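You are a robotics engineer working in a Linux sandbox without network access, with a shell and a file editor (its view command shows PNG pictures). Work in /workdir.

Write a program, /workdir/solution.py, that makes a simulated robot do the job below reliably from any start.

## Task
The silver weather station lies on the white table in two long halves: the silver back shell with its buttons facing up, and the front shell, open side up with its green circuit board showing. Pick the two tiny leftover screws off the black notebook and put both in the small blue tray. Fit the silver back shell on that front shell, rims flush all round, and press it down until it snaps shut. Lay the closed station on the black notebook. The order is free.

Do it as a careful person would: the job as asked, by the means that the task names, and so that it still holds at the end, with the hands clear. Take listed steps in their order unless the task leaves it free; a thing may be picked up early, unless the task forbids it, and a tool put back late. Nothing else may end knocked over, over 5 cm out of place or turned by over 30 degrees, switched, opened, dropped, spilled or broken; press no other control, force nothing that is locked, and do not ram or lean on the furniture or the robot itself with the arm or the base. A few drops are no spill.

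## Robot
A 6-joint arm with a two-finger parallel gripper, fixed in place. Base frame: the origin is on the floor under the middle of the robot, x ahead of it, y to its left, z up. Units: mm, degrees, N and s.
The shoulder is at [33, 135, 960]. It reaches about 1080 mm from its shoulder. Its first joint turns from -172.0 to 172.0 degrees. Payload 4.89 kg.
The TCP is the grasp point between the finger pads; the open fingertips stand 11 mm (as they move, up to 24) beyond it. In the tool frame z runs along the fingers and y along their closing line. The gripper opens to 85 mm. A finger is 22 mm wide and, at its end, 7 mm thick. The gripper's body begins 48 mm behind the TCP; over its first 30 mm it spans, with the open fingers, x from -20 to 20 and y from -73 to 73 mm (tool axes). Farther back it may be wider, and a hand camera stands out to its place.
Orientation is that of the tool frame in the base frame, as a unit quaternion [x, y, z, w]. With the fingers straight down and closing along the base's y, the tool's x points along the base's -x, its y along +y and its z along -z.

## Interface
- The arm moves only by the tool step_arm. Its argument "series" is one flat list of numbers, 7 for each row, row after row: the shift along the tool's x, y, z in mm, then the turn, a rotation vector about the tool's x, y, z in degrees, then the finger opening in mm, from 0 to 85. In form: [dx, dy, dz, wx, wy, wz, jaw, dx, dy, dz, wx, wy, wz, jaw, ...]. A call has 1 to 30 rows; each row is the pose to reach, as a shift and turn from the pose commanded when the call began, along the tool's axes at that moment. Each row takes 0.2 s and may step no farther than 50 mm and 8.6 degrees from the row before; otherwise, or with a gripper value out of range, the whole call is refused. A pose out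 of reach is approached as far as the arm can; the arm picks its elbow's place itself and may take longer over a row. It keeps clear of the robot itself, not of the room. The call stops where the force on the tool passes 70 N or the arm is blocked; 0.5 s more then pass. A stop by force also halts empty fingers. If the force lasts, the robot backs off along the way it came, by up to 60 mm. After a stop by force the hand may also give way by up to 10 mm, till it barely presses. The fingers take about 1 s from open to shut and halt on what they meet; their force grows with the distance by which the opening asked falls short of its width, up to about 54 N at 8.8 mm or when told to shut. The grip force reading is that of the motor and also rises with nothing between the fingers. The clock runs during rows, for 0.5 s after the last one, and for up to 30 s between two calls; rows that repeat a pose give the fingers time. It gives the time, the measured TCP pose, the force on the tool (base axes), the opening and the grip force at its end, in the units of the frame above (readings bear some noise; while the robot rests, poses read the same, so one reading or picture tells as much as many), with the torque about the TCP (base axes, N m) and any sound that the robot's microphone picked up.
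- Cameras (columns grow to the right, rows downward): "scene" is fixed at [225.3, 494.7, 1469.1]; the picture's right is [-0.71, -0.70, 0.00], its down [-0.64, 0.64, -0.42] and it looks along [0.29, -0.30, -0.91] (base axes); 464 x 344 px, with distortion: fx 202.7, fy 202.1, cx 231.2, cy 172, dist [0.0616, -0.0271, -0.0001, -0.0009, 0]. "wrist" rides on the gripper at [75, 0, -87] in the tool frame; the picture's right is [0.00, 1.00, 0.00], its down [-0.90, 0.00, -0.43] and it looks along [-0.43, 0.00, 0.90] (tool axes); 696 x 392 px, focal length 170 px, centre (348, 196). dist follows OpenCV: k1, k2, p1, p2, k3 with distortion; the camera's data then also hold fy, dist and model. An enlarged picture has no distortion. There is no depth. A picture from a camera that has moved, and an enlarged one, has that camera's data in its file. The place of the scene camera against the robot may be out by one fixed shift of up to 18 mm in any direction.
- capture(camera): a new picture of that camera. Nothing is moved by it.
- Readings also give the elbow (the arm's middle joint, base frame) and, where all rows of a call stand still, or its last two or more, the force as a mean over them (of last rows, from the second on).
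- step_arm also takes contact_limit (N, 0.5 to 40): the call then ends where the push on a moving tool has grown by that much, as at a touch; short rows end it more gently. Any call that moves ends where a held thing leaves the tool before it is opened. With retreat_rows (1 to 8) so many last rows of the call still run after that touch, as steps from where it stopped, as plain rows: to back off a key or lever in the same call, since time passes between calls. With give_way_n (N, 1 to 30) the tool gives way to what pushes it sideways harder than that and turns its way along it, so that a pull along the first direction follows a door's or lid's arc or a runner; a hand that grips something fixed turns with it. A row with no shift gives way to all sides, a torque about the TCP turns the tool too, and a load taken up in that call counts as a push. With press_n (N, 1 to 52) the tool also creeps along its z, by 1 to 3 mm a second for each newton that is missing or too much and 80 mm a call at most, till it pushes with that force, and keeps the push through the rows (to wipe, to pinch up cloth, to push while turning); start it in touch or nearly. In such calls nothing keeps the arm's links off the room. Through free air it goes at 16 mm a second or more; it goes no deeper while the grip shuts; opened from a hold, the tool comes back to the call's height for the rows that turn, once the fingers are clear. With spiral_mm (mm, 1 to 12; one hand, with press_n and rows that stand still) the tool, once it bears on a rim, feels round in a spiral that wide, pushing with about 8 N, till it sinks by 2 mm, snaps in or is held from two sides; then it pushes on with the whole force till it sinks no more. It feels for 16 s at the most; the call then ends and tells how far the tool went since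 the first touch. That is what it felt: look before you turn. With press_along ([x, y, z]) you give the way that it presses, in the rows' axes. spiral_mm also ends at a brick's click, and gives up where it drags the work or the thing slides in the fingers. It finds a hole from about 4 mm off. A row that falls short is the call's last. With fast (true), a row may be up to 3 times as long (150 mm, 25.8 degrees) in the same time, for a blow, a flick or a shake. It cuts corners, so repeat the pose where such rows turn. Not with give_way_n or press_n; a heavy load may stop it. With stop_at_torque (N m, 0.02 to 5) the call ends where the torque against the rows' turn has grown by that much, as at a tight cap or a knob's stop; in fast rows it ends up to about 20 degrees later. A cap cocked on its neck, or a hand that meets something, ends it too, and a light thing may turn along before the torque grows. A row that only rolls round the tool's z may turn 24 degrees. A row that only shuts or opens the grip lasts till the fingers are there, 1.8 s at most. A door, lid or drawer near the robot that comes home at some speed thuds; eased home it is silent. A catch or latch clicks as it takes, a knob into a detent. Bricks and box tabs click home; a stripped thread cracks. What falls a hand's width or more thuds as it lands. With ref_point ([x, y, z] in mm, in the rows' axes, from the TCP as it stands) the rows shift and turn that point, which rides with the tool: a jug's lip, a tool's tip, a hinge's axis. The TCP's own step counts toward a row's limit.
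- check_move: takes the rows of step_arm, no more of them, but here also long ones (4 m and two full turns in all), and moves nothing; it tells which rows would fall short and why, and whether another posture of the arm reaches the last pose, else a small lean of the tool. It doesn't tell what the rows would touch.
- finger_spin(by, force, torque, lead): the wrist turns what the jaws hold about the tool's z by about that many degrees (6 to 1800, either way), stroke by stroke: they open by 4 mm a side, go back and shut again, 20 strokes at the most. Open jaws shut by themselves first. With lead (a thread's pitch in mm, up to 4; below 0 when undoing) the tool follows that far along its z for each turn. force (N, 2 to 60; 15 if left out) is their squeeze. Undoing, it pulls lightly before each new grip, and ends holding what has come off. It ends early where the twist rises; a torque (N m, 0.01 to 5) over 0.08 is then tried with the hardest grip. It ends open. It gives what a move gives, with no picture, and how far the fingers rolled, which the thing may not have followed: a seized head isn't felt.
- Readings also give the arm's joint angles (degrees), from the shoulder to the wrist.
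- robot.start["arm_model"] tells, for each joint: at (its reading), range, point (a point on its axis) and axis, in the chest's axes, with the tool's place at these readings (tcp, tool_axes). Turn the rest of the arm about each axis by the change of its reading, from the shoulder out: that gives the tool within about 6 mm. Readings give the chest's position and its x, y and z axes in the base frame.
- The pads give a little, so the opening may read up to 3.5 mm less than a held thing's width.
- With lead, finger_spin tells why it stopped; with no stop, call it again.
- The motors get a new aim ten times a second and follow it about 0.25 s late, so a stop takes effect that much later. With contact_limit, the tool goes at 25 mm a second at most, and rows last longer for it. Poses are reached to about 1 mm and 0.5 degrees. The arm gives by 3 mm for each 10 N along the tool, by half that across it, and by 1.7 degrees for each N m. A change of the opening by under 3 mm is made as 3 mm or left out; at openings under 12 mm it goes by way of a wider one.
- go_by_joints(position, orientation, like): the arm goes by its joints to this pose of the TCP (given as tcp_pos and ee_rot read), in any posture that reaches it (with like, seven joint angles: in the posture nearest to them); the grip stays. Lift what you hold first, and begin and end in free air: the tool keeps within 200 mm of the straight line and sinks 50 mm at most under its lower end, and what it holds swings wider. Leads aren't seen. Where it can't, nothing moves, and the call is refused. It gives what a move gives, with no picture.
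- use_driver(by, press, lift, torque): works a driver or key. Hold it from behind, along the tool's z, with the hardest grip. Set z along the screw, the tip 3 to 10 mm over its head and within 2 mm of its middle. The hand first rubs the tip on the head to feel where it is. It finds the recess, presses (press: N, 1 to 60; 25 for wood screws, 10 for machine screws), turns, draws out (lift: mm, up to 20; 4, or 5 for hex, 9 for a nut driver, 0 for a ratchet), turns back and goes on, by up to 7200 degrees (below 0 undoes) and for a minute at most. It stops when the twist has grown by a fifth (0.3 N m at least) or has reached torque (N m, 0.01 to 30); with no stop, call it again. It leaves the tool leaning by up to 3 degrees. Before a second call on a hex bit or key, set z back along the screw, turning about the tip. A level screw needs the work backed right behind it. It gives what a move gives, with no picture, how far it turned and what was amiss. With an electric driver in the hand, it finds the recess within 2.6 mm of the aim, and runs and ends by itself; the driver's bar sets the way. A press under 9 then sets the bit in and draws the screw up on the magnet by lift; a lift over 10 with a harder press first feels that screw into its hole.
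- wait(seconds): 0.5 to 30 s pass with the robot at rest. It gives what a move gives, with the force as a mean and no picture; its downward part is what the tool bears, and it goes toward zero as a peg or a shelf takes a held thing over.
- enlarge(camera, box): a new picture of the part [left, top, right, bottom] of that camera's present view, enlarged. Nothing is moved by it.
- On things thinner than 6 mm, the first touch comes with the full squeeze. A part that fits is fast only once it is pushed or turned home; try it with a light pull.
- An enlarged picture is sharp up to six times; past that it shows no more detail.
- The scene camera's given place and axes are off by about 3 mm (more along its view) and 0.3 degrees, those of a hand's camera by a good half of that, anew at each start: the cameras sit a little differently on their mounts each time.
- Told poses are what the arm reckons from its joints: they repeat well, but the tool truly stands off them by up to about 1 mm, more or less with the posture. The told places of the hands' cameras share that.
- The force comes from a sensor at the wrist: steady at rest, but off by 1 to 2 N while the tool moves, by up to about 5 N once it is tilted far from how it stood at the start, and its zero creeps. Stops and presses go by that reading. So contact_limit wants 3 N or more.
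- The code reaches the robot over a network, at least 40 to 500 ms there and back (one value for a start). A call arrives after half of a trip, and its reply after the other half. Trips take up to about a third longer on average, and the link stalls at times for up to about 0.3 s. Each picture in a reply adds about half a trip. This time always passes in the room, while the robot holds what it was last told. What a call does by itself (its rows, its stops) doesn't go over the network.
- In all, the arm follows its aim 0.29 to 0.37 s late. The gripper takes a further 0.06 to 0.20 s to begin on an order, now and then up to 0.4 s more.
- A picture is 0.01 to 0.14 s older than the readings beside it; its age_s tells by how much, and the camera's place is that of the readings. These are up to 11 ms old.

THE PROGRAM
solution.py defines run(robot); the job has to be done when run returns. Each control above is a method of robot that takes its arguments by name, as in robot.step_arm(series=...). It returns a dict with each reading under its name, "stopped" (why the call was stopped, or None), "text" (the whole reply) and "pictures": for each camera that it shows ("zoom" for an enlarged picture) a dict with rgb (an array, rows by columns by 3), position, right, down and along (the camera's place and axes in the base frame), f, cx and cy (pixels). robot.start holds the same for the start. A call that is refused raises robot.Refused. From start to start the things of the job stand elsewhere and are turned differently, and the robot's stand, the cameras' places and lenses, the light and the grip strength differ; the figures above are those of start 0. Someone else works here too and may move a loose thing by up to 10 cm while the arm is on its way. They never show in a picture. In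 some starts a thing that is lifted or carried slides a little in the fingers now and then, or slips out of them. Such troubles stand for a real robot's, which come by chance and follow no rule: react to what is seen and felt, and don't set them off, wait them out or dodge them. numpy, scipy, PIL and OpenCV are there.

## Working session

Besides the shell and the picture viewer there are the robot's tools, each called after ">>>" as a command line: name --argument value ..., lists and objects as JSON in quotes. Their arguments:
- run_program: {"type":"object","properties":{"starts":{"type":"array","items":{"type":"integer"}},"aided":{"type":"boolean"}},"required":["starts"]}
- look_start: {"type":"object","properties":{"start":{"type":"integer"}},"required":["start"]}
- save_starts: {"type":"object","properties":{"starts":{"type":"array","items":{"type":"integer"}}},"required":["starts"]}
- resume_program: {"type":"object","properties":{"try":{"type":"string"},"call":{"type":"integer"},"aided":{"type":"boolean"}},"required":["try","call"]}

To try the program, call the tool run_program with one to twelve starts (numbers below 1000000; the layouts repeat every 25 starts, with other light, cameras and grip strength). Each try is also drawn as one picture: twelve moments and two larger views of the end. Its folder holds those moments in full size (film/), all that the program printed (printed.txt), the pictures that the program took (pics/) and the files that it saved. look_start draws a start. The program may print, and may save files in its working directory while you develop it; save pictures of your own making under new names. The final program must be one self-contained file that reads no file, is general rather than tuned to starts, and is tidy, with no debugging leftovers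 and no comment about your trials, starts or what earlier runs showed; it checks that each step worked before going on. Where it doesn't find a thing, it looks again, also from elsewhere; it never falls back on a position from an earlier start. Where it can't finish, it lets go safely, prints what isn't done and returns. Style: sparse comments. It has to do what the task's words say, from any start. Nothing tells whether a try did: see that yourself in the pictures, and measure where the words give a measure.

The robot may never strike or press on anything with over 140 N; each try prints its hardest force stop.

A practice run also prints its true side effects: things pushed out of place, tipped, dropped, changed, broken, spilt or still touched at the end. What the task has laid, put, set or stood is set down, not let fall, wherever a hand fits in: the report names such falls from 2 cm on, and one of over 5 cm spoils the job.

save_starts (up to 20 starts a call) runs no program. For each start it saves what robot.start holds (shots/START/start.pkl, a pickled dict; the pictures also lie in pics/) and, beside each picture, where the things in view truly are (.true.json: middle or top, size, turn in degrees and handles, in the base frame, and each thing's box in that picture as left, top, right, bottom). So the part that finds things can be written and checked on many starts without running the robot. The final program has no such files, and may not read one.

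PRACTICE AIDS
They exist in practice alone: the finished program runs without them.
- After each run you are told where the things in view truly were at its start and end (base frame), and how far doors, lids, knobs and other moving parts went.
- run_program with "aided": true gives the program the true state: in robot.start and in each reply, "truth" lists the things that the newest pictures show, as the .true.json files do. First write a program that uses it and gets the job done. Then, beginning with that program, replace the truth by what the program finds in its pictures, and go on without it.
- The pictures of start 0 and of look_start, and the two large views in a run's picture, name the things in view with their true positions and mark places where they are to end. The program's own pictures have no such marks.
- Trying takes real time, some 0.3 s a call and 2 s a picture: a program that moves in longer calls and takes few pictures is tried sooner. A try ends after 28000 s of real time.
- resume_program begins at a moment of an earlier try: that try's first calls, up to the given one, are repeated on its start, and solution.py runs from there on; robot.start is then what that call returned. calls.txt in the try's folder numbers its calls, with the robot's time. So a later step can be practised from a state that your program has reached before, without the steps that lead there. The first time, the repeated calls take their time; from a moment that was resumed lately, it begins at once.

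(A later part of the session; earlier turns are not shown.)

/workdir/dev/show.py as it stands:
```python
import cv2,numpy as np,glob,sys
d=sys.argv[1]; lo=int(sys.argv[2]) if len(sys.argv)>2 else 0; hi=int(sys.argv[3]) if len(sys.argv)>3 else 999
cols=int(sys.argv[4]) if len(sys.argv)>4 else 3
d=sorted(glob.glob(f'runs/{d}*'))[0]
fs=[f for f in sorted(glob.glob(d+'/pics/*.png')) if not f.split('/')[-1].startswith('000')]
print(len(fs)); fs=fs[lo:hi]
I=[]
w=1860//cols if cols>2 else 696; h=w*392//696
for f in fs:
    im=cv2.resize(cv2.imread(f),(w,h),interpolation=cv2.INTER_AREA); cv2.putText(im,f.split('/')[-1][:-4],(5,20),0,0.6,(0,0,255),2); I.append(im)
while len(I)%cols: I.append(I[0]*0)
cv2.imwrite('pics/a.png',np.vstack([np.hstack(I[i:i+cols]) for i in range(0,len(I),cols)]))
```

```bash
cd /workdir && grep -n -A400 'STEP clear_screws' runs/023_start15/log.txt | cut -c1-190 | head -150; ls runs/023_start15/pics | grep png | wc -l
```

```text
58:STEP clear_screws
59-find tray
60-     > 105.1 [524.1, 537.1, 855.0] [-0.3, 0.1, -0.3] 85.2 0.1 {}   
61-     > 109.4 [701.6, 533.7, 951.9] [-0.9, 0.9, -1.2] 85.2 0.0 {}   
62-   spot tray [0.94, 0.79, 0.74, 0.64] [730.1  554.69 770.  ] ypr[94.  0.  0.]
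63-     > 113.6 [746.5, 567.0, 885.3] [-0.5, 0.3, -0.7] 85.2 0.0 {}   
64-   spot tray [0.95, 0.78, 0.73, 0.63] [730.1  554.69 770.  ] ypr[94.  0.  0.]
65-   islands []
66-find notebook
67-     > 118.9 [677.5, 301.1, 954.3] [-0.6, 1.4, -1.2] 85.2 0.0 {}   
68-   spot notebook [0.94, 0.65, 0.59, 0.53] [712.74 318.37 773.  ] ypr[135.   0.   0.]
69-     > 123.7 [740.9, 346.3, 882.5] [-0.7, 0.3, 0.2] 85.2 0.0 {}   
70-   spot notebook [0.91, 0.64, 0.59, 0.49] [714.15 318.15 773.  ] ypr[135.   0.   0.]
71-   blob 9.5 x 4.4 area 29 peak 0.90 [-34.7 -26.1] [757.2 312.  774.5]
72-   blob 9.7 x 4.4 area 27 peak 1.09 [34.9 33.4] [665.8 319.2 774.5]
73-     > 128.2 [761.6, 319.6, 854.1] [-0.3, 0.3, 0.6] 18.4 0.1 {}   
74-     > 131.5 [761.5, 319.9, 817.5] [-0.5, 0.2, 0.3] 18.4 0.2 {'contact_limit': 8}   
75-   blob 9.3 x 3.5 area 21 peak 1.70 [0.6 0.2] [757.  311.4 774.5]
76-   screw [757.04 311.38 774.5 ] ypr[59.91  0.    0.  ]
77-     > 134.4 [757.1, 311.1, 801.1] [-0.6, 0.4, 0.5] 18.4 0.2 {'contact_limit': 8}   
78-     > 136.9 [756.8, 311.0, 796.8] [-0.6, 0.6, 1.0] 18.4 0.1 {'contact_limit': 3} stopped in row 8: the force on the tool changed by as much as was asked; the commanded pose now lies on t
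79-     > 139.9 [757.5, 311.1, 799.5] [-1.2, -0.2, 5.5] 0.0 11.9 {} stopped in row 4: the held thing left the tool; the commanded pose is now the measured one  
80-     > 141.3 [757.3, 311.0, 804.8] [-0.3, 0.2, -0.2] 2.0 0.2 {} stopped in row 4: the held thing left the tool; the commanded pose is now the measured one  
81-MISS
82-     > 144.3 [761.5, 318.8, 818.4] [-0.6, 0.6, -0.3] 18.0 0.0 {'contact_limit': 8}   
83-   blob 9.5 x 3.5 area 22 peak 1.59 [-1.5 -0.2] [757.6 312.8 774.5]
84-   screw [757.64 312.77 774.5 ] ypr[58.35  0.    0.  ]
85-     > 147.4 [758.0, 311.9, 801.1] [-0.4, 0.5, 0.5] 18.0 0.1 {'contact_limit': 8}   
86-     > 149.9 [757.7, 312.4, 796.7] [0.0, 0.2, 0.8] 18.0 0.1 {'contact_limit': 3} stopped in row 8: the force on the tool changed by as much as was asked; the commanded pose now lies on th
87-     > 152.2 [757.7, 312.4, 796.8] [-0.1, 0.2, 0.7] 3.2 48.7 {}   
88-     > 154.1 [757.5, 312.3, 803.8] [-0.2, 0.3, -0.7] 3.2 48.6 {}   
89-     > 156.3 [757.7, 312.4, 809.9] [-0.4, 0.5, -0.1] 3.2 49.1 {}   
90-     > 160.4 [731.0, 542.8, 808.6] [-0.2, 0.5, 0.1] 3.2 48.7 {}   
91-   spot tray [0.65, 0.56, 0.56, 0.53] [724.64 551.48 770.  ] ypr[102.   0.   0.]
92-     > 165.7 [731.4, 542.8, 790.7] [-0.9, 0.9, 1.4] 0.0 21.9 {'contact_limit': 3} stopped in row 17: the force on the tool changed by as much as was asked; the commanded pose now lies on 
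93-     > 167.1 [730.8, 542.8, 822.4] [-0.3, 0.2, -0.2] 2.0 0.1 {} stopped in row 3: the held thing left the tool; the commanded pose is now the measured one  
94:STEP clear_screws
95-find tray
96-     > 169.0 [730.9, 542.6, 854.6] [-0.5, 0.4, -0.4] 2.0 0.0 {}   
97-     > 171.3 [700.7, 532.2, 951.9] [-0.9, 1.0, -1.7] 85.2 0.1 {}   
98-   spot tray [0.94, 0.78, 0.74, 0.64] [729.1  554.62 770.  ] ypr[94.  0.  0.]
99-     > 175.7 [745.4, 567.0, 884.9] [-0.7, 0.2, -0.3] 85.2 0.0 {}   
100-   spot tray [0.95, 0.77, 0.72, 0.63] [730.1  554.69 770.  ] ypr[94.  0.  0.]
101-   islands [(10, -11, -4)]
102-find notebook
103-     > 181.0 [679.9, 303.0, 954.9] [-0.9, 1.6, -1.5] 85.2 0.0 {}   
104-   spot notebook [0.94, 0.65, 0.59, 0.53] [714.15 318.15 773.  ] ypr[135.   0.   0.]
105-     > 185.7 [742.5, 346.7, 882.6] [-0.6, 0.3, 0.6] 85.2 0.0 {}   
106-   spot notebook [0.92, 0.64, 0.59, 0.5] [715.67 318.04 773.  ] ypr[135.   0.   0.]
107-   blob 9.7 x 4.4 area 28 peak 1.08 [36.1 33.9] [666.2 319.6 774.5]
108-     > 190.2 [670.7, 327.0, 854.5] [-0.1, 0.0, 0.3] 17.6 0.1 {}   
109-     > 193.5 [670.6, 327.0, 817.9] [-0.3, 0.2, 0.7] 17.6 0.1 {'contact_limit': 8}   
110-   blob 9.6 x 3.6 area 23 peak 1.62 [1.  0.1] [665.7 318.7 774.5]
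111-   screw [665.73 318.67 774.5 ] ypr[58.38  0.    0.  ]
112-     > 196.4 [665.6, 319.1, 801.0] [-0.6, 0.8, 0.9] 17.6 0.1 {'contact_limit': 8}   
113-     > 198.8 [665.8, 318.8, 796.7] [-0.6, 0.6, 0.7] 17.6 0.0 {'contact_limit': 3} stopped in row 7: the force on the tool changed by as much as was asked; the commanded pose now lies on 
114-     > 200.8 [666.3, 319.5, 799.6] [-0.5, 1.4, 4.3] 0.0 43.9 {} stopped in row 2: the force on the tool passed its limit at 70 N (the readings are from after the stop); the commanded pos
115-     > 202.4 [665.5, 318.7, 803.9] [-0.6, 0.5, 0.1] 2.0 0.1 {} stopped in row 4: the held thing left the tool; the commanded pose is now the measured one  
116-MISS
117-     > 205.3 [671.0, 326.4, 818.3] [-0.7, 0.0, 0.0] 18.0 0.1 {'contact_limit': 8}   
118-     > 208.2 [666.3, 318.3, 801.4] [-0.4, 0.3, -0.1] 18.0 0.2 {'contact_limit': 8}   
119-     > 210.8 [666.3, 318.4, 796.9] [-0.1, 0.4, 1.2] 18.0 0.0 {'contact_limit': 3} stopped in row 8: the force on the tool changed by as much as was asked; the commanded pose now lies on 
120-     > 213.1 [666.3, 318.4, 796.9] [-0.5, 0.2, 0.5] 2.0 0.0 {}   
121-     > 215.0 [666.5, 318.3, 803.7] [-0.1, 0.3, -0.2] 2.0 0.0 {}   
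122-MISS
123-     > 218.0 [670.2, 326.0, 818.0] [-0.5, 0.7, 0.2] 18.0 0.1 {'contact_limit': 8}   
124-     > 221.0 [665.8, 318.5, 801.0] [-0.4, 0.1, 0.3] 18.0 0.0 {'contact_limit': 8}   
125-     > 223.2 [665.9, 318.6, 796.9] [-0.5, 0.4, 0.4] 18.0 0.1 {'contact_limit': 3} stopped in row 7: the force on the tool changed by as much as was asked; the commanded pose now lies on 
126-     > 225.6 [665.9, 318.7, 796.9] [-0.5, 0.3, 0.4] 0.0 42.9 {}   
127-     > 227.4 [665.8, 318.8, 803.7] [-0.5, 0.0, -0.7] 0.0 43.2 {}   
128-MISS
129-     > 230.4 [670.9, 325.7, 818.2] [-0.5, 0.3, -0.2] 18.0 0.0 {'contact_limit': 8}   
130-     > 233.4 [666.1, 318.7, 801.1] [-0.5, 0.5, -0.2] 18.0 0.1 {'contact_limit': 8}   
131-     > 235.8 [666.1, 318.7, 796.9] [-0.6, 0.1, 0.6] 18.0 0.1 {'contact_limit': 3} stopped in row 8: the force on the tool changed by as much as was asked; the commanded pose now lies on 
132-     > 238.3 [666.1, 318.7, 797.0] [-0.2, -0.2, 0.1] 1.6 0.0 {}   
133-     > 240.2 [665.9, 318.7, 804.1] [-0.1, -0.2, -0.7] 1.6 0.1 {}   
134-MISS
135-     > 243.2 [671.0, 325.7, 818.1] [-0.8, 0.2, -0.4] 17.6 0.0 {'contact_limit': 8}   
136-     > 246.2 [665.6, 318.4, 801.1] [-0.4, 0.1, 0.0] 17.6 0.0 {'contact_limit': 8}   
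137-     > 248.4 [666.0, 317.9, 796.9] [0.0, 0.1, 0.7] 17.6 0.3 {'contact_limit': 3} stopped in row 7: the force on the tool changed by as much as was asked; the commanded pose now lies on t
138-     > 250.7 [665.9, 318.0, 797.0] [-0.2, 0.5, -0.2] 0.0 43.1 {}   
139-     > 252.6 [666.0, 318.2, 803.9] [-1.0, 0.4, -0.7] 0.0 43.1 {}   
140-MISS
141-     > 255.6 [670.8, 326.1, 818.2] [-0.3, 0.2, -0.9] 18.0 0.0 {'contact_limit': 8}   
142-     > 257.9 [670.8, 326.4, 855.1] [-0.3, 0.0, -0.6] 18.0 0.1 {}   
143:STEP clear_screws
144-find tray
145-     > 261.2 [699.9, 532.7, 951.9] [-0.9, 0.7, -1.9] 85.2 0.1 {}   
146-   spot tray [0.94, 0.79, 0.74, 0.64] [730.1  554.69 770.  ] ypr[94.  0.  0.]
147-     > 265.5 [746.1, 567.4, 885.0] [-0.9, 0.6, -0.8] 84.8 0.0 {}   
148-   spot tray [0.95, 0.77, 0.73, 0.63] [730.1  554.69 770.  ] ypr[94.  0.  0.]
149-   islands [(10, -12, -5)]
150-find notebook
151-     > 270.8 [681.0, 303.2, 955.0] [-0.6, 1.4, -1.5] 84.8 0.1 {}   
152-   spot notebook [0.94, 0.65, 0.59, 0.53] [714.26 318.04 773.  ] ypr[135.   0.   0.]
153-     > 275.5 [742.0, 347.0, 883.7] [-0.7, 0.1, -0.2] 85.2 0.1 {}   
154-   spot notebook [0.92, 0.64, 0.59, 0.5] [715.07 317.22 773.  ] ypr[135.   0.   0.]
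155-     > 280.4 [753.8, 327.5, 883.4] [-0.7, 0.6, -0.5] 85.2 0.0 {}   
156-   spot notebook [0.89, 0.62, 0.57, 0.51] [715.89 319.25 773.  ] ypr[134.   0.   0.]
157-stray search [671. 326. 818.]
158-     > 284.8 [706.6, 344.2, 871.3] [0.2, 0.1, 0.3] 85.2 0.0 {}   
159-   blob 6.5 x 5.3 area 20 peak 1.01 [-53.8   8.7] [618.6 310.4 761.5]
160-   blob 6.4 x 4.3 area 19 peak 0.91 [-56.7  16.8] [612.5 316.4 761.5]
161-   blob 6.4 x 3.9 area 16 peak 1.00 [-59.5  24.8] [606.5 322.4 761.5]
162-   blob 6.4 x 5.2 area 16 peak 0.96 [-61.8  32.1] [601.2 328.  761.5]
163-stray search [811. 326. 818.]
164-     > 288.6 [848.1, 341.3, 872.4] [-0.9, 0.3, -0.7] 85.2 0.1 {}   
165-stray search [741. 447. 818.]
166-     > 292.4 [774.7, 468.7, 871.4] [0.0, -0.1, -0.5] 85.2 0.0 {}   
167-stray search [601. 447. 818.]
168-     > 296.2 [633.2, 471.9, 871.4] [-0.8, 0.2, -0.3] 85.2 0.0 {}   
169-   blob 10.7 x 4.8 area 29 peak 1.28 [  -8.2 -148.9] [683.1 323.  761.5]
170-   blob 7.0 x 6.8 area 27 peak 1.59 [-18.5  17.9] [575.3 450.6 761.5]
171-   blob 7.0 x 6.9 area 28 peak 1.56 [46.4 27.1] [621.8 496.8 761.5]
172-   blob 7.1 x 6.9 area 28 peak 1.70 [ 26.5 158.9] [527.2 590.6 761.5]
173-stray search [531. 326. 818.]
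174-     > 299.9 [564.3, 348.1, 871.1] [0.0, 0.8, -0.4] 85.2 0.1 {}   
175-stray search [601. 205. 818.]
176-     > 303.7 [638.3, 218.3, 871.0] [-0.8, 0.9, 0.0] 85.2 0.0 {}   
177-stray search [741. 205. 818.]
178-     > 307.4 [779.3, 215.8, 872.1] [-0.6, 0.6, -0.5] 85.2 0.0 {}   
179-stray search [731. 543. 791.]
180-     > 312.6 [747.4, 555.7, 877.1] [-0.8, 0.7, -1.5] 85.2 0.0 {}   
181-   blob 9.7 x 4.3 area 24 peak 0.52 [ 4.5 -1.2] [735.8 544.5 761.5]
182-stray search [716. 319. 773.]
183-     > 316.8 [752.4, 336.0, 871.7] [-0.6, 0.8, -0.5] 85.2 0.1 {}   
184-stray search [730. 555. 770.]
185-     > 321.4 [746.0, 567.4, 876.7] [-0.5, 0.5, -0.9] 85.2 0.1 {}   
186-   blob 9.3 x 3.3 area 12 peak 0.85 [ -1.3 -11.3] [735.9 544.9 761.5]
187-     > 323.4 [746.0, 567.4, 876.6] [-0.1, 0.8, -1.1] 85.2 0.1 {}   
188:STEP clear_screws
189-find tray
190-     > 326.2 [699.8, 532.7, 951.7] [-0.2, 1.3, -2.0] 84.8 0.0 {}   
191-   spot tray [0.94, 0.79, 0.74, 0.64] [729.1  554.62 770.  ] ypr[94.  0.  0.]
192-     > 330.4 [744.8, 567.0, 884.9] [-0.5, 0.5, -0.7] 85.2 0.1 {}   
193-   spot tray [0.95, 0.78, 0.73, 0.63] [730.1  554.69 770.  ] ypr[94.  0.  0.]
194-   islands [(9, -11, -4)]
195-find notebook
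196-     > 335.5 [680.7, 304.9, 955.2] [-0.8, 1.6, -2.0] 84.8 0.0 {}   
197-   spot notebook [0.94, 0.65, 0.59, 0.52] [713.66 318.65 773.  ] ypr[135.   0.   0.]
198-     > 340.3 [741.1, 347.7, 883.2] [-0.4, -0.1, -0.1] 85.2 0.3 {}   
199-   spot notebook [0.92, 0.64, 0.59, 0.5] [715.77 317.73 773.  ] ypr[135.   0.   0.]
200-     > 345.0 [754.7, 328.3, 883.0] [-0.5, 0.5, -0.3] 85.2 0.0 {}   
201-   spot notebook [0.89, 0.61, 0.58, 0.51] [715.87 319.06 773.  ] ypr[134.   0.   0.]
202-stray search [671. 326. 818.]
203-     > 349.4 [706.5, 344.0, 871.5] [-0.5, 0.9, -0.2] 85.2 0.0 {}   
204-   blob 13.9 x 6.6 area 44 peak 1.06 [-50.3  -2.8] [626.8 301.6 761.5]
205-   blob 6.4 x 5.0 area 19 peak 1.01 [-53.8   9. ] [618.4 310.7 761.5]
206-   blob 6.5 x 4.2 area 19 peak 0.95 [-56.8  17.1] [612.3 316.6 761.5]
207-   blob 6.4 x 4.1 area 16 peak 1.00 [-59.4  24.8] [606.5 322.5 761.5]
144
```

```bash
cd /workdir && python3 dev/show.py 023_start15 26 50 4
```

```text
142
```

View /workdir/pics/a.png

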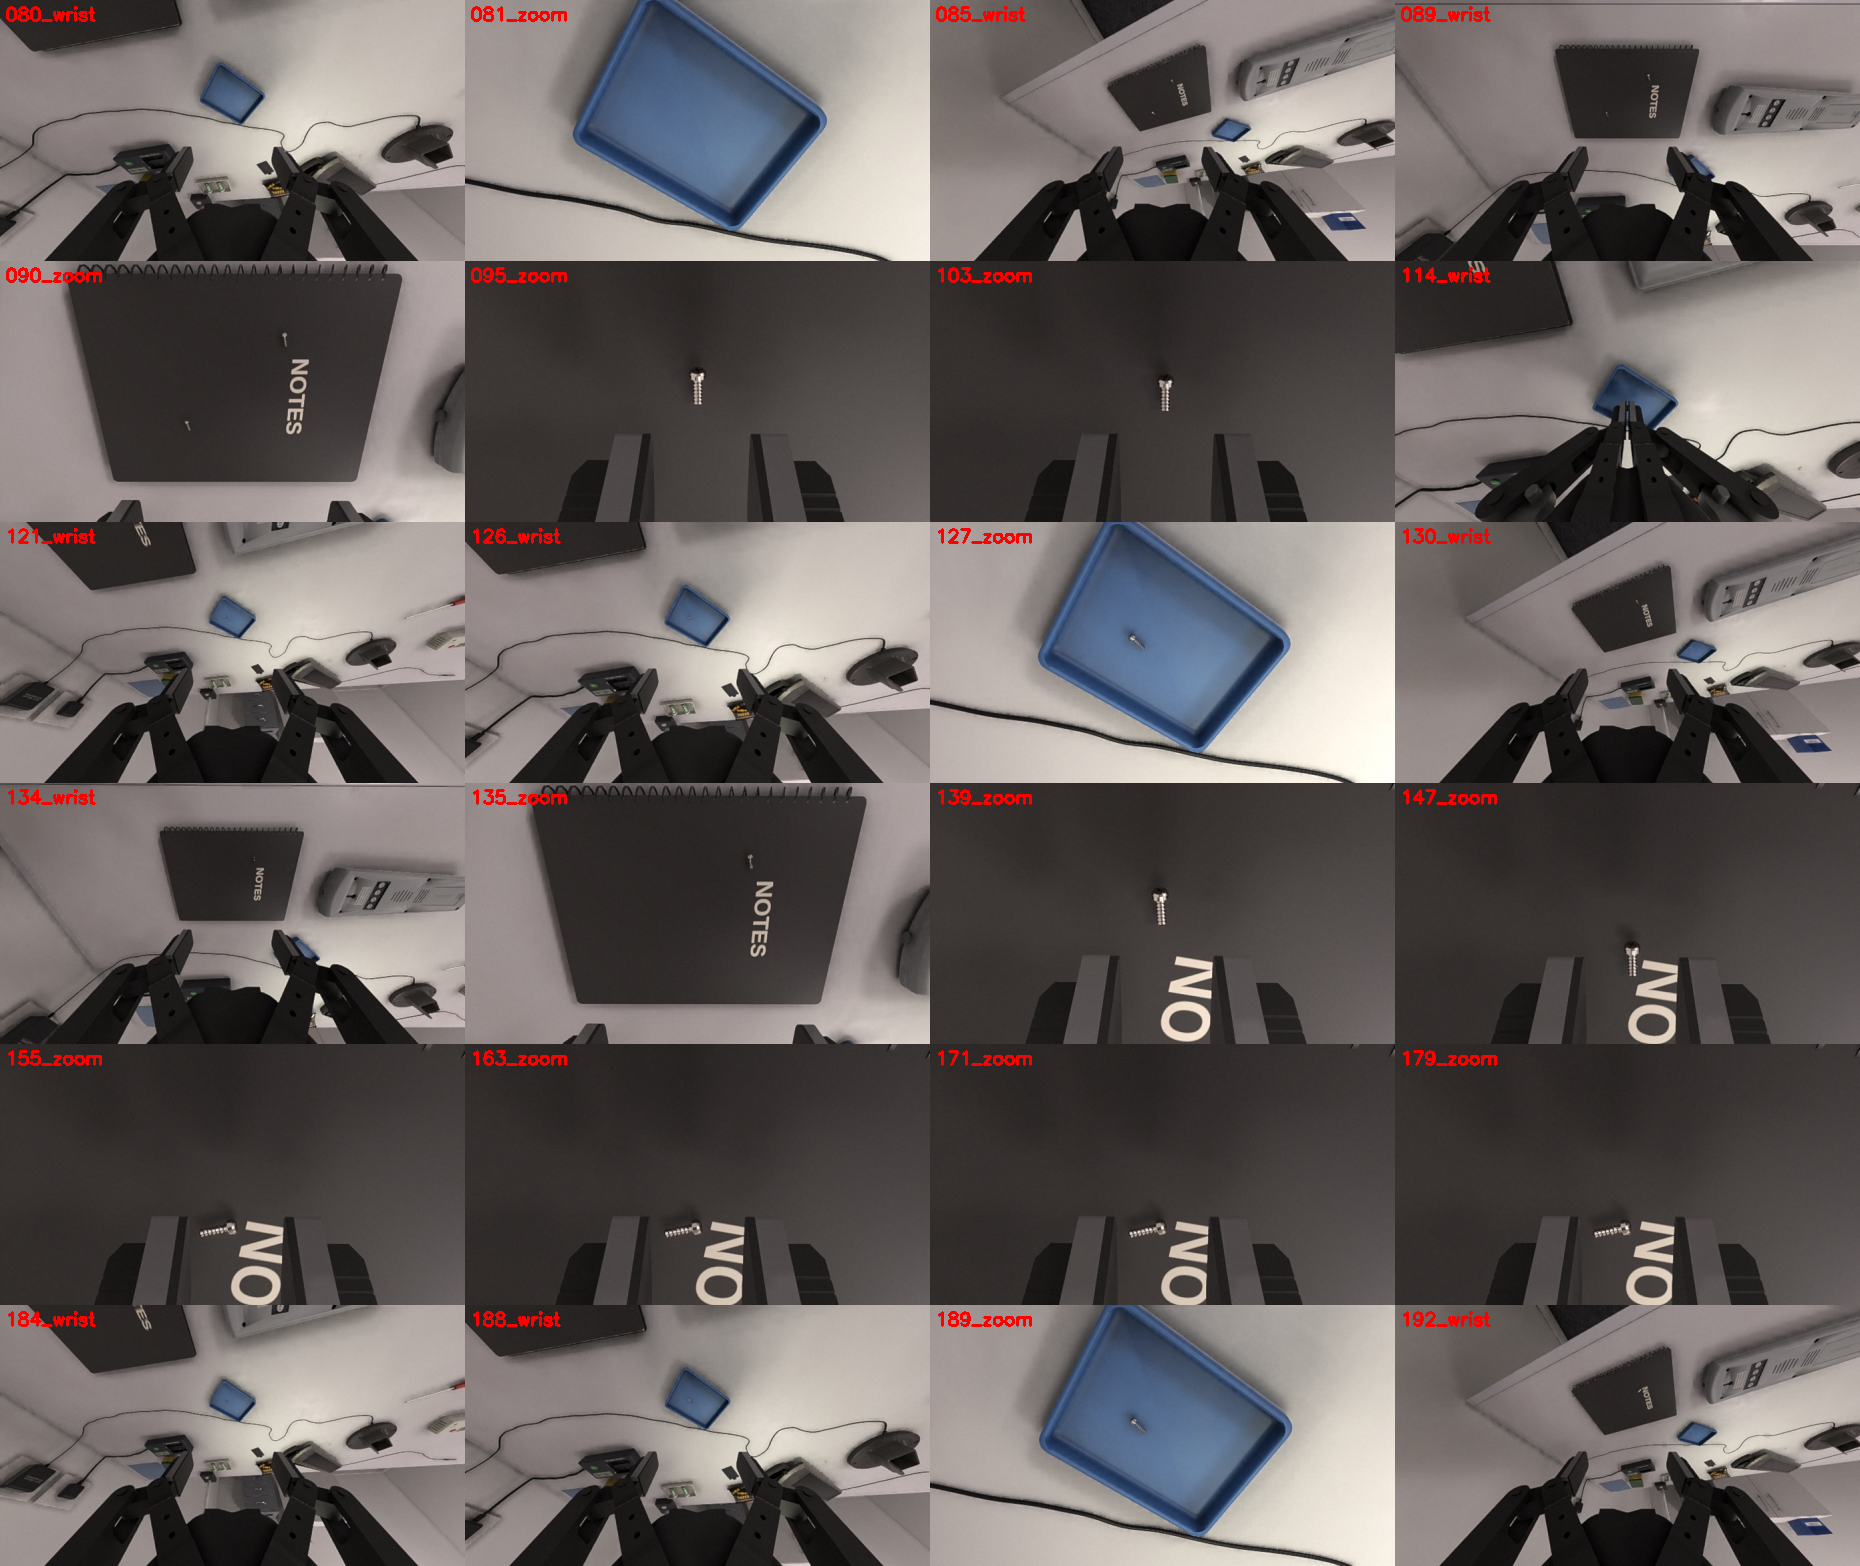

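```bash
cd /workdir && grep -n -A60 'STEP clear_screws' runs/023_start17/log.txt | cut -c1-190 | head -110; python3 dev/show.py 023_start17 26 50 4; ls runs/023_start17 runs/023_start17/film
```

```text
62:STEP clear_screws
63-find tray
64-     > 80.2 [559.5, 501.4, 854.9] [0.5, 0.1, -0.4] 85.1 0.1 {}   
65-     > 84.0 [572.1, 390.6, 942.1] [0.4, -0.1, 1.1] 85.1 0.1 {}   
66-   spot tray [0.67, 0.59, 0.56, 0.46] None
67-     > 87.1 [712.3, 486.1, 941.8] [0.0, -0.9, 0.8] 85.1 0.1 {}   
68-   spot tray [0.96, 0.84, 0.8, 0.72] [811.78 432.89 770.  ] ypr[32.  0.  0.]
69-     > 90.0 [829.7, 442.5, 885.1] [0.1, 0.1, 0.2] 85.1 0.0 {}   
70-   spot tray [0.97, 0.82, 0.77, 0.69] [812.1  434.27 770.  ] ypr[32.  0.  0.]
71-   islands []
72-find notebook
73-     > 93.2 [706.4, 272.9, 954.5] [0.1, 0.0, 0.8] 85.1 0.2 {}   
74-   spot notebook [0.94, 0.64, 0.58, 0.49] [748.18 282.32 773.  ] ypr[135.   0.   0.]
75-     > 96.8 [776.1, 311.1, 882.2] [-0.2, -0.2, 0.3] 85.1 0.1 {}   
76-   spot notebook [0.91, 0.63, 0.58, 0.47] [750.3 282.8 773. ] ypr[135.   0.   0.]
77-   blob 9.6 x 4.8 area 31 peak 0.88 [-35.7 -25.6] [793.7 275.7 774.5]
78-   blob 9.7 x 4.5 area 28 peak 1.05 [34.9 34.7] [701.1 283.  774.5]
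79-     > 99.1 [797.3, 284.3, 854.7] [0.3, 0.2, 0.1] 18.2 0.0 {}   
80-     > 102.0 [797.3, 283.6, 818.3] [0.3, -0.2, 0.2] 18.2 0.1 {'contact_limit': 8}   
81-   blob 9.3 x 3.8 area 23 peak 1.50 [-0.1 -0.3] [793.5 275.9 774.5]
82-   screw [793.49 275.92 774.5 ] ypr[59.12  0.    0.  ]
83-     > 104.1 [792.7, 276.0, 801.2] [0.1, 0.4, 0.4] 18.2 0.2 {'contact_limit': 8}   
84-     > 106.2 [792.8, 275.9, 797.2] [0.4, 0.5, 0.3] 18.2 0.1 {'contact_limit': 3} stopped in row 7: the force on the tool changed by as much as was asked; the commanded pose now lies on th
85-     > 108.7 [792.7, 275.9, 797.3] [0.3, 0.5, -0.1] 3.0 46.3 {}   
86-     > 110.2 [792.4, 276.0, 803.6] [0.1, 0.0, -0.4] 3.0 45.7 {}   
87-     > 111.2 [792.5, 276.2, 809.4] [-0.2, 0.0, -0.3] 3.0 45.6 {}   
88-     > 113.2 [800.1, 391.1, 809.2] [0.6, -0.1, 0.2] 1.9 0.0 {} stopped in row 7: the held thing left the tool; the commanded pose is now the measured one thud 
89-     > 114.7 [799.7, 391.2, 854.8] [0.7, -0.2, -0.7] 1.9 0.0 {}   
90:STEP clear_screws
91-find tray
92-     > 116.9 [779.0, 417.2, 952.1] [0.1, -0.4, 0.6] 85.1 0.0 {}   
93-   spot tray [0.97, 0.83, 0.78, 0.7] [811.26 433.73 770.  ] ypr[33.  0.  0.]
94-     > 119.8 [829.1, 443.2, 885.0] [-0.2, -0.1, 0.5] 85.1 0.0 {}   
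95-   spot tray [0.97, 0.82, 0.77, 0.7] [812.11 434.26 770.  ] ypr[32.  0.  0.]
96-   islands []
97-find notebook
98-     > 123.0 [715.3, 270.1, 955.4] [0.1, -0.1, 0.8] 85.1 0.1 {}   
99-   spot notebook [0.94, 0.65, 0.58, 0.48] [748.07 282.21 773.  ] ypr[135.   0.   0.]
100-     > 126.5 [776.3, 310.9, 882.9] [0.0, 0.3, -0.1] 85.1 0.0 {}   
101-   spot notebook [0.91, 0.63, 0.58, 0.47] [749.48 281.99 773.  ] ypr[135.   0.   0.]
102-   blob 9.8 x 4.5 area 27 peak 1.13 [35.  33.8] [700.8 282.8 774.5]
103-     > 129.2 [705.3, 290.0, 855.1] [0.1, -0.4, 0.1] 17.9 0.0 {}   
104-     > 132.1 [705.4, 290.3, 818.7] [-0.2, 0.0, 0.1] 17.9 0.1 {'contact_limit': 8}   
105-   blob 9.6 x 3.8 area 24 peak 1.56 [-0.5  1. ] [701.9 282.7 774.5]
106-   screw [701.91 282.71 774.5 ] ypr[59.76  0.    0.  ]
107-     > 134.1 [701.5, 283.2, 801.9] [-0.2, 0.1, 0.5] 17.9 0.0 {'contact_limit': 8}   
108-     > 136.3 [701.4, 283.2, 797.1] [0.2, 0.3, 0.7] 17.9 0.0 {'contact_limit': 3} stopped in row 8: the force on the tool changed by as much as was asked; the commanded pose now lies on t
109-     > 138.2 [701.4, 283.2, 797.2] [-0.1, 0.1, 0.6] 3.0 45.7 {}   
110-     > 139.7 [701.3, 283.0, 803.9] [-0.1, 0.3, -0.6] 3.0 46.4 {}   
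111-     > 140.8 [701.3, 283.2, 809.6] [-0.2, -0.1, -0.6] 3.0 46.0 {}   
112-     > 143.9 [801.7, 427.5, 809.2] [0.0, -0.2, -0.1] 3.0 46.0 {}   
113-   spot tray [0.69, 0.6, 0.58, 0.59] [808.93 431.82 770.  ] ypr[33.  0.  0.]
114-     > 148.2 [802.1, 427.2, 788.1] [0.3, -0.2, 0.4] 3.0 46.5 {'contact_limit': 3} stopped in row 17: the force on the tool changed by as much as was asked; the commanded pose now lies on
115-     > 149.1 [802.2, 427.4, 789.2] [0.0, -0.2, -0.3] 3.0 45.7 {}   
116-     > 150.6 [802.2, 427.4, 789.2] [0.4, -0.3, 0.1] 14.1 0.0 {}   
117-     > 152.5 [802.2, 427.2, 855.0] [0.3, 0.0, -0.6] 14.1 0.1 {}   
118-find tray
119-     > 154.5 [779.1, 417.0, 952.3] [0.1, -0.3, 0.8] 84.7 0.0 {}   
120-   spot tray [0.97, 0.83, 0.78, 0.71] [811.79 432.88 770.  ] ypr[32.  0.  0.]
121-     > 157.2 [829.1, 442.6, 885.2] [0.0, -0.3, 0.9] 84.7 0.0 {}   
122-   spot tray [0.97, 0.81, 0.77, 0.69] [812.64 433.41 770.  ] ypr[32.  0.  0.]
123-   islands [(14, -12, 2)]
124-find notebook
125-     > 160.4 [714.1, 269.3, 955.0] [0.3, -0.5, 0.6] 84.7 0.0 {}   
126-   spot notebook [0.94, 0.64, 0.58, 0.49] [748.06 281.99 773.  ] ypr[135.   0.   0.]
127-     > 163.9 [776.5, 311.1, 883.3] [-0.2, 0.0, 0.7] 84.7 0.1 {}   
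128-   spot notebook [0.91, 0.63, 0.58, 0.47] [749.47 281.77 773.  ] ypr[135.   0.   0.]
129-     > 167.1 [788.0, 292.1, 883.0] [0.1, 0.0, -0.5] 84.7 0.2 {}   
130-   spot notebook [0.9, 0.61, 0.55, 0.5] [750.29 283.77 773.  ] ypr[135.   0.   0.]
131-stray search [800. 391. 809.]
132-     > 170.2 [835.9, 408.9, 871.7] [0.1, -0.4, 0.1] 84.7 0.1 {}   
133-   blob 9.7 x 3.6 area 25 peak 0.88 [19.  34.5] [802.  430.4 761.5]
134-   blob 10.7 x 6.2 area 42 peak 0.48 [ 70.  161.2] [792.2 566.7 761.5]
135-stray search [940. 391. 809.]
136-     > 172.9 [940.2, 391.2, 878.9] [-0.4, -0.5, 0.6] 84.7 0.0 {}   
137-stray search [870. 512. 809.]
138-     > 175.8 [870.3, 513.1, 878.8] [0.0, -0.4, 1.1] 84.7 0.1 {}   
139-   blob 10.1 x 5.5 area 37 peak 0.54 [-40.4  86. ] [791.6 566.  761.5]
140-stray search [730. 512. 809.]
141-     > 178.4 [762.7, 535.8, 871.3] [-0.1, -0.1, 0.1] 84.7 0.0 {}   
142-   blob 9.7 x 3.6 area 27 peak 0.88 [  10.9 -111.6] [803.1 427.3 761.5]
143-   blob 11.1 x 2.3 area 14 peak 0.32 [ 64.1 -80.3] [828.7 483.4 761.5]
144-   blob 10.0 x 5.6 area 33 peak 0.48 [81.   8.3] [791.6 565.7 761.5]
145-stray search [660. 391. 809.]
146-     > 181.1 [694.9, 411.4, 871.7] [0.2, 0.0, -0.5] 84.7 0.0 {}   
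147-   blob 7.0 x 6.8 area 25 peak 1.74 [-31.8  49.1] [607.7 417.1 761.5]
148-   blob 7.0 x 6.9 area 28 peak 1.65 [32.4 65.4] [654.7 463.9 761.5]
149-stray search [730. 270. 809.]
150-     > 183.7 [767.7, 283.9, 871.9] [0.0, -0.3, -0.7] 84.7 0.0 {}   
--
163:STEP clear_screws
164-find tray
165-     > 194.8 [779.3, 416.6, 952.4] [0.0, -0.5, 0.3] 84.7 0.0 {}   
166-   spot tray [0.97, 0.83, 0.78, 0.71] [811.25 433.7  770.  ] ypr[33.  0.  0.]
167-     > 197.6 [828.8, 443.3, 885.6] [0.0, -0.3, 0.3] 84.7 0.0 {}   
168-   spot tray [0.97, 0.82, 0.77, 0.69] [812.1  434.23 770.  ] ypr[32.  0.  0.]
169-   islands [(15, -12, 2)]
170-find notebook
171-     > 200.8 [714.8, 271.1, 954.7] [0.2, -0.5, 0.7] 84.7 0.1 {}   
172-   spot notebook [0.94, 0.65, 0.58, 0.49] [748.06 281.77 773.  ] ypr[135.   0.   0.]
173-     > 204.3 [776.3, 310.2, 883.1] [0.2, 0.1, -0.6] 84.7 0.1 {}   
174-   spot notebook [0.91, 0.63, 0.58, 0.47] [750.19 282.29 773.  ] ypr[134.   0.   0.]
175-     > 207.5 [788.7, 292.8, 883.2] [0.0, 0.2, -0.7] 84.7 0.1 {}   
176-   spot notebook [0.9, 0.61, 0.55, 0.5] [750.19 283.7  773.  ] ypr[135.   0.   0.]
177-stray search [800. 391. 809.]
178-     > 210.6 [835.7, 408.9, 871.3] [0.2, 0.0, -0.4] 84.7 0.0 {}   
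179-   blob 9.8 x 4.0 area 26 peak 0.96 [19.2 34.3] [802.3 430.3 761.5]
180-   blob 10.4 x 6.4 area 41 peak 0.50 [ 70. 161.] [792.3 566.5 761.5]
181-stray search [940. 391. 809.]
182-     > 213.4 [940.2, 390.8, 879.4] [0.4, -0.3, 0.4] 84.7 0.1 {}   
126
runs/023_start17:
calls.txt
film
film.png
log.txt
pics
printed.txt
solution.py

runs/023_start17/film:
00_0s.png
01_23s.png
02_48s.png
03_66s.png
04_90s.png
05_109s.png
06_140s.png
07_167s.png
08_208s.png
09_245s.png
10_305s.png
11_348s.png
```

View /workdir/pics/a.png

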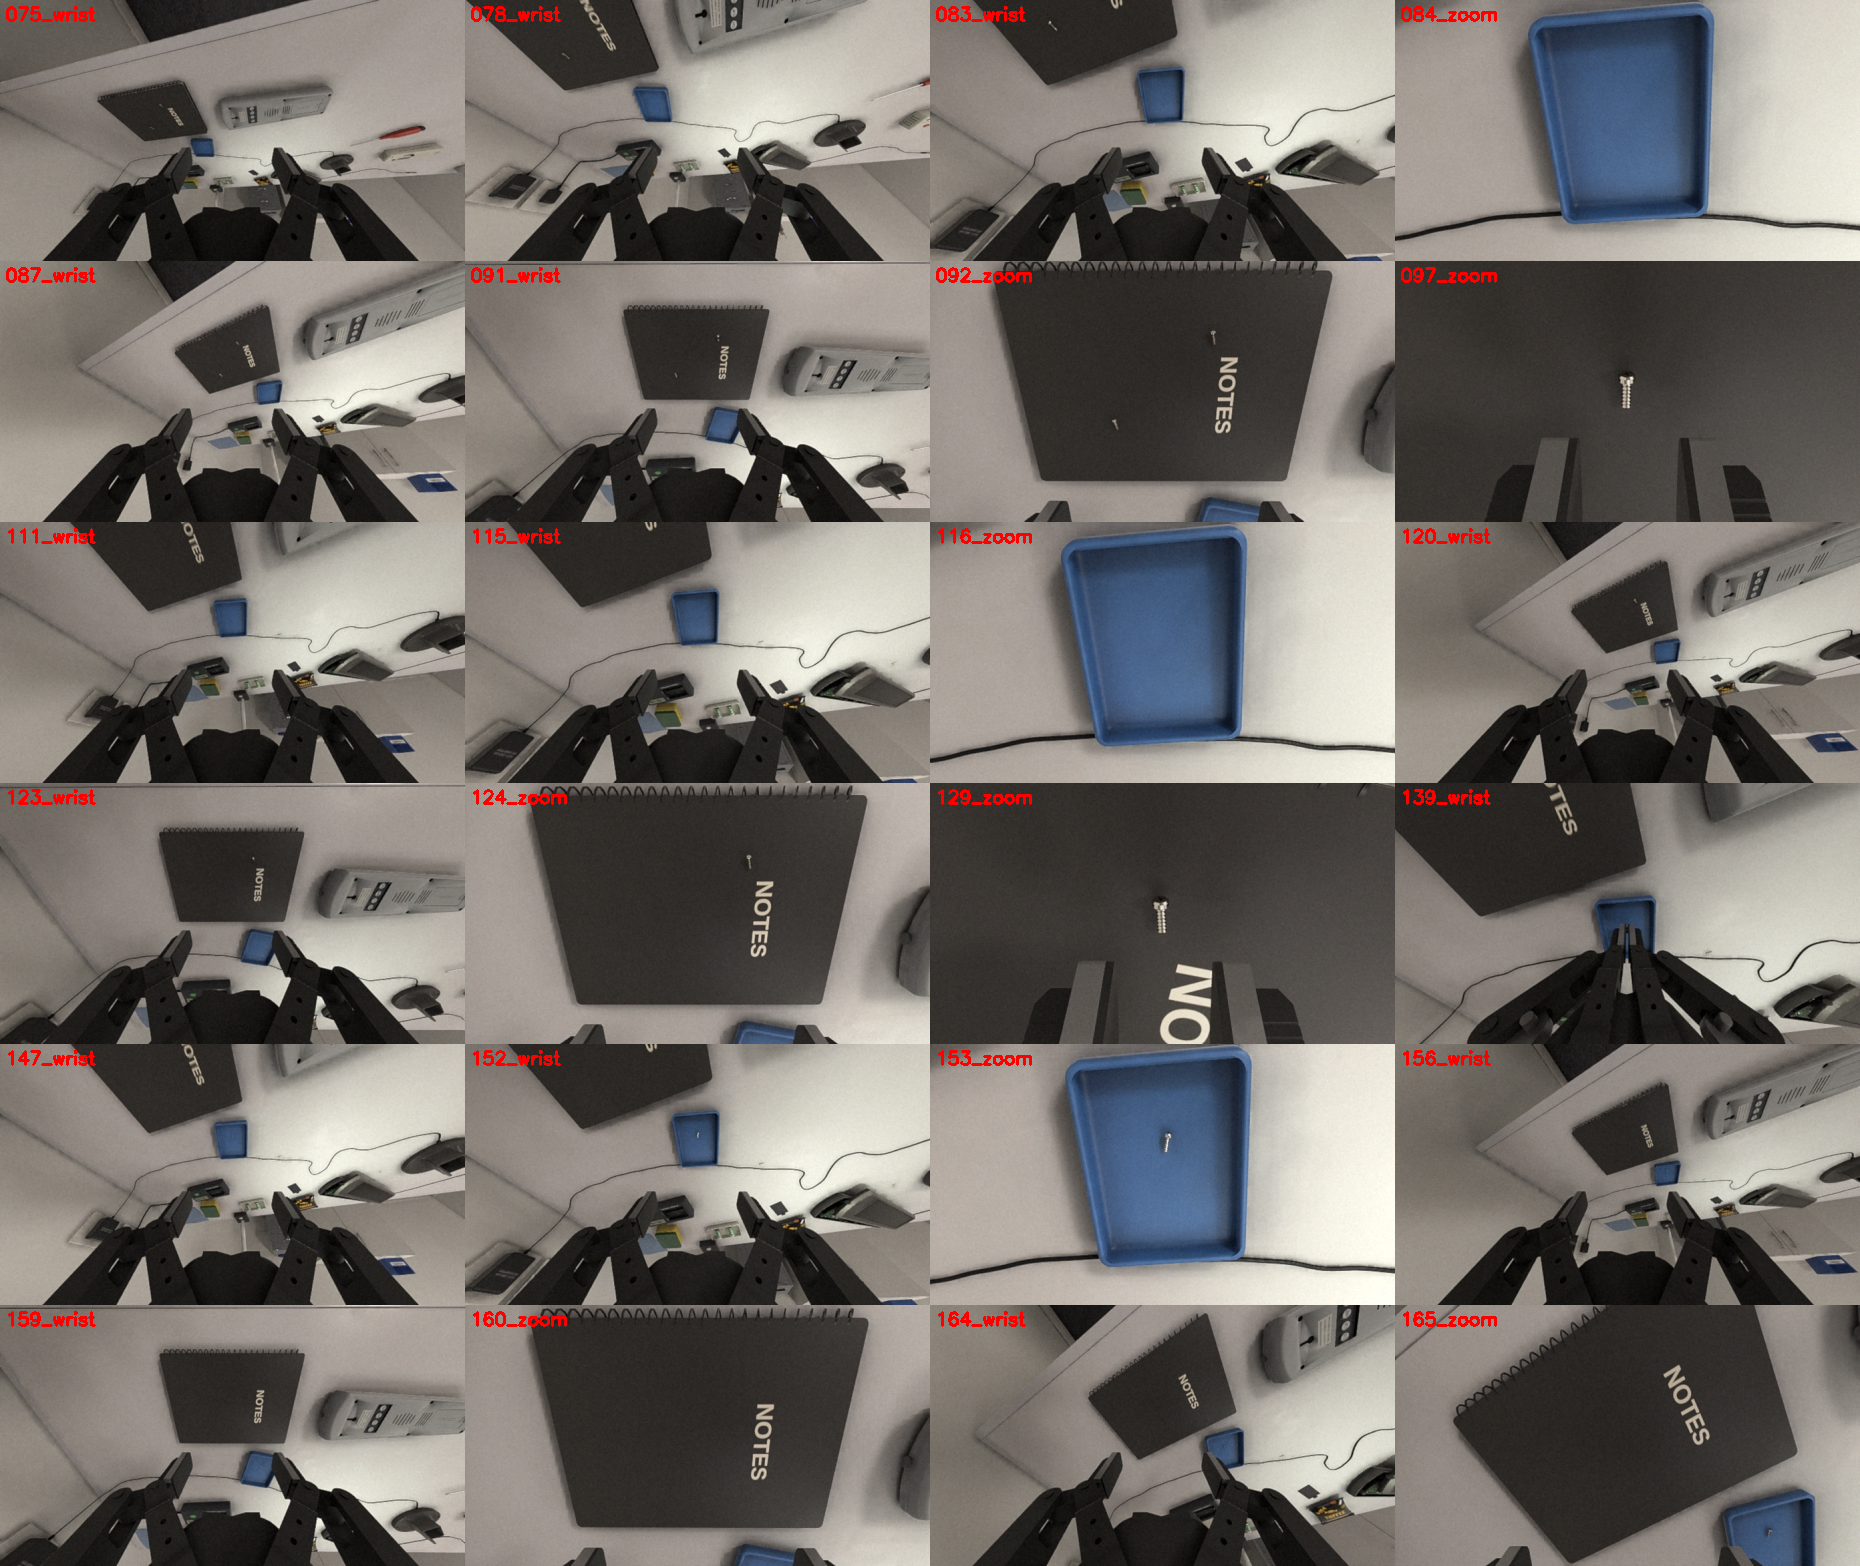

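```bash
cd /workdir && sed -n 131,162p runs/023_start17/log.txt | cut -c1-170; python3 dev/show.py 023_start17 50 62 3; python3 - <<'E'
import cv2,numpy as np
a=cv2.imread('/workdir/runs/023_start17/pics/083_wrist.png');b=cv2.imread('/workdir/runs/023_start17/pics/152_wrist.png')
cv2.imwrite('/workdir/pics/b.png',np.hstack([cv2.resize(i[80:240,300:520],None,fx=4,fy=4,interpolation=cv2.INTER_CUBIC) for i in (a,b)]))
E
```

```text
stray search [800. 391. 809.]
     > 170.2 [835.9, 408.9, 871.7] [0.1, -0.4, 0.1] 84.7 0.1 {}   
   blob 9.7 x 3.6 area 25 peak 0.88 [19.  34.5] [802.  430.4 761.5]
   blob 10.7 x 6.2 area 42 peak 0.48 [ 70.  161.2] [792.2 566.7 761.5]
stray search [940. 391. 809.]
     > 172.9 [940.2, 391.2, 878.9] [-0.4, -0.5, 0.6] 84.7 0.0 {}   
stray search [870. 512. 809.]
     > 175.8 [870.3, 513.1, 878.8] [0.0, -0.4, 1.1] 84.7 0.1 {}   
   blob 10.1 x 5.5 area 37 peak 0.54 [-40.4  86. ] [791.6 566.  761.5]
stray search [730. 512. 809.]
     > 178.4 [762.7, 535.8, 871.3] [-0.1, -0.1, 0.1] 84.7 0.0 {}   
   blob 9.7 x 3.6 area 27 peak 0.88 [  10.9 -111.6] [803.1 427.3 761.5]
   blob 11.1 x 2.3 area 14 peak 0.32 [ 64.1 -80.3] [828.7 483.4 761.5]
   blob 10.0 x 5.6 area 33 peak 0.48 [81.   8.3] [791.6 565.7 761.5]
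stray search [660. 391. 809.]
     > 181.1 [694.9, 411.4, 871.7] [0.2, 0.0, -0.5] 84.7 0.0 {}   
   blob 7.0 x 6.8 area 25 peak 1.74 [-31.8  49.1] [607.7 417.1 761.5]
   blob 7.0 x 6.9 area 28 peak 1.65 [32.4 65.4] [654.7 463.9 761.5]
stray search [730. 270. 809.]
     > 183.7 [767.7, 283.9, 871.9] [0.0, -0.3, -0.7] 84.7 0.0 {}   
   blob 6.9 x 5.9 area 21 peak 0.92 [-61.2   8.1] [669.9 256.2 761.5]
   blob 6.1 x 6.7 area 17 peak 1.06 [-64.6  15.2] [664.2 261.7 761.5]
   blob 6.5 x 5.5 area 17 peak 1.03 [-67.9  23. ] [658.5 267.8 761.5]
stray search [870. 270. 809.]
     > 186.4 [888.9, 276.7, 877.1] [-0.1, -0.2, 0.6] 84.7 0.0 {}   
stray search [750. 284. 773.]
     > 188.7 [787.4, 298.5, 871.3] [0.2, 0.0, 0.3] 84.7 0.1 {}   
stray search [813. 433. 770.]
     > 191.4 [831.1, 443.6, 876.7] [0.4, 0.1, 0.3] 84.7 0.0 {}   
   blob 9.5 x 3.8 area 25 peak 0.94 [-10.9   1.5] [802.3 429.6 761.5]
   blob 10.7 x 6.5 area 41 peak 0.47 [ 44.6 126.9] [792.3 566.4 761.5]
     > 192.8 [831.1, 443.6, 876.7] [0.2, -0.2, -0.5] 84.7 0.1 {}   
126
```

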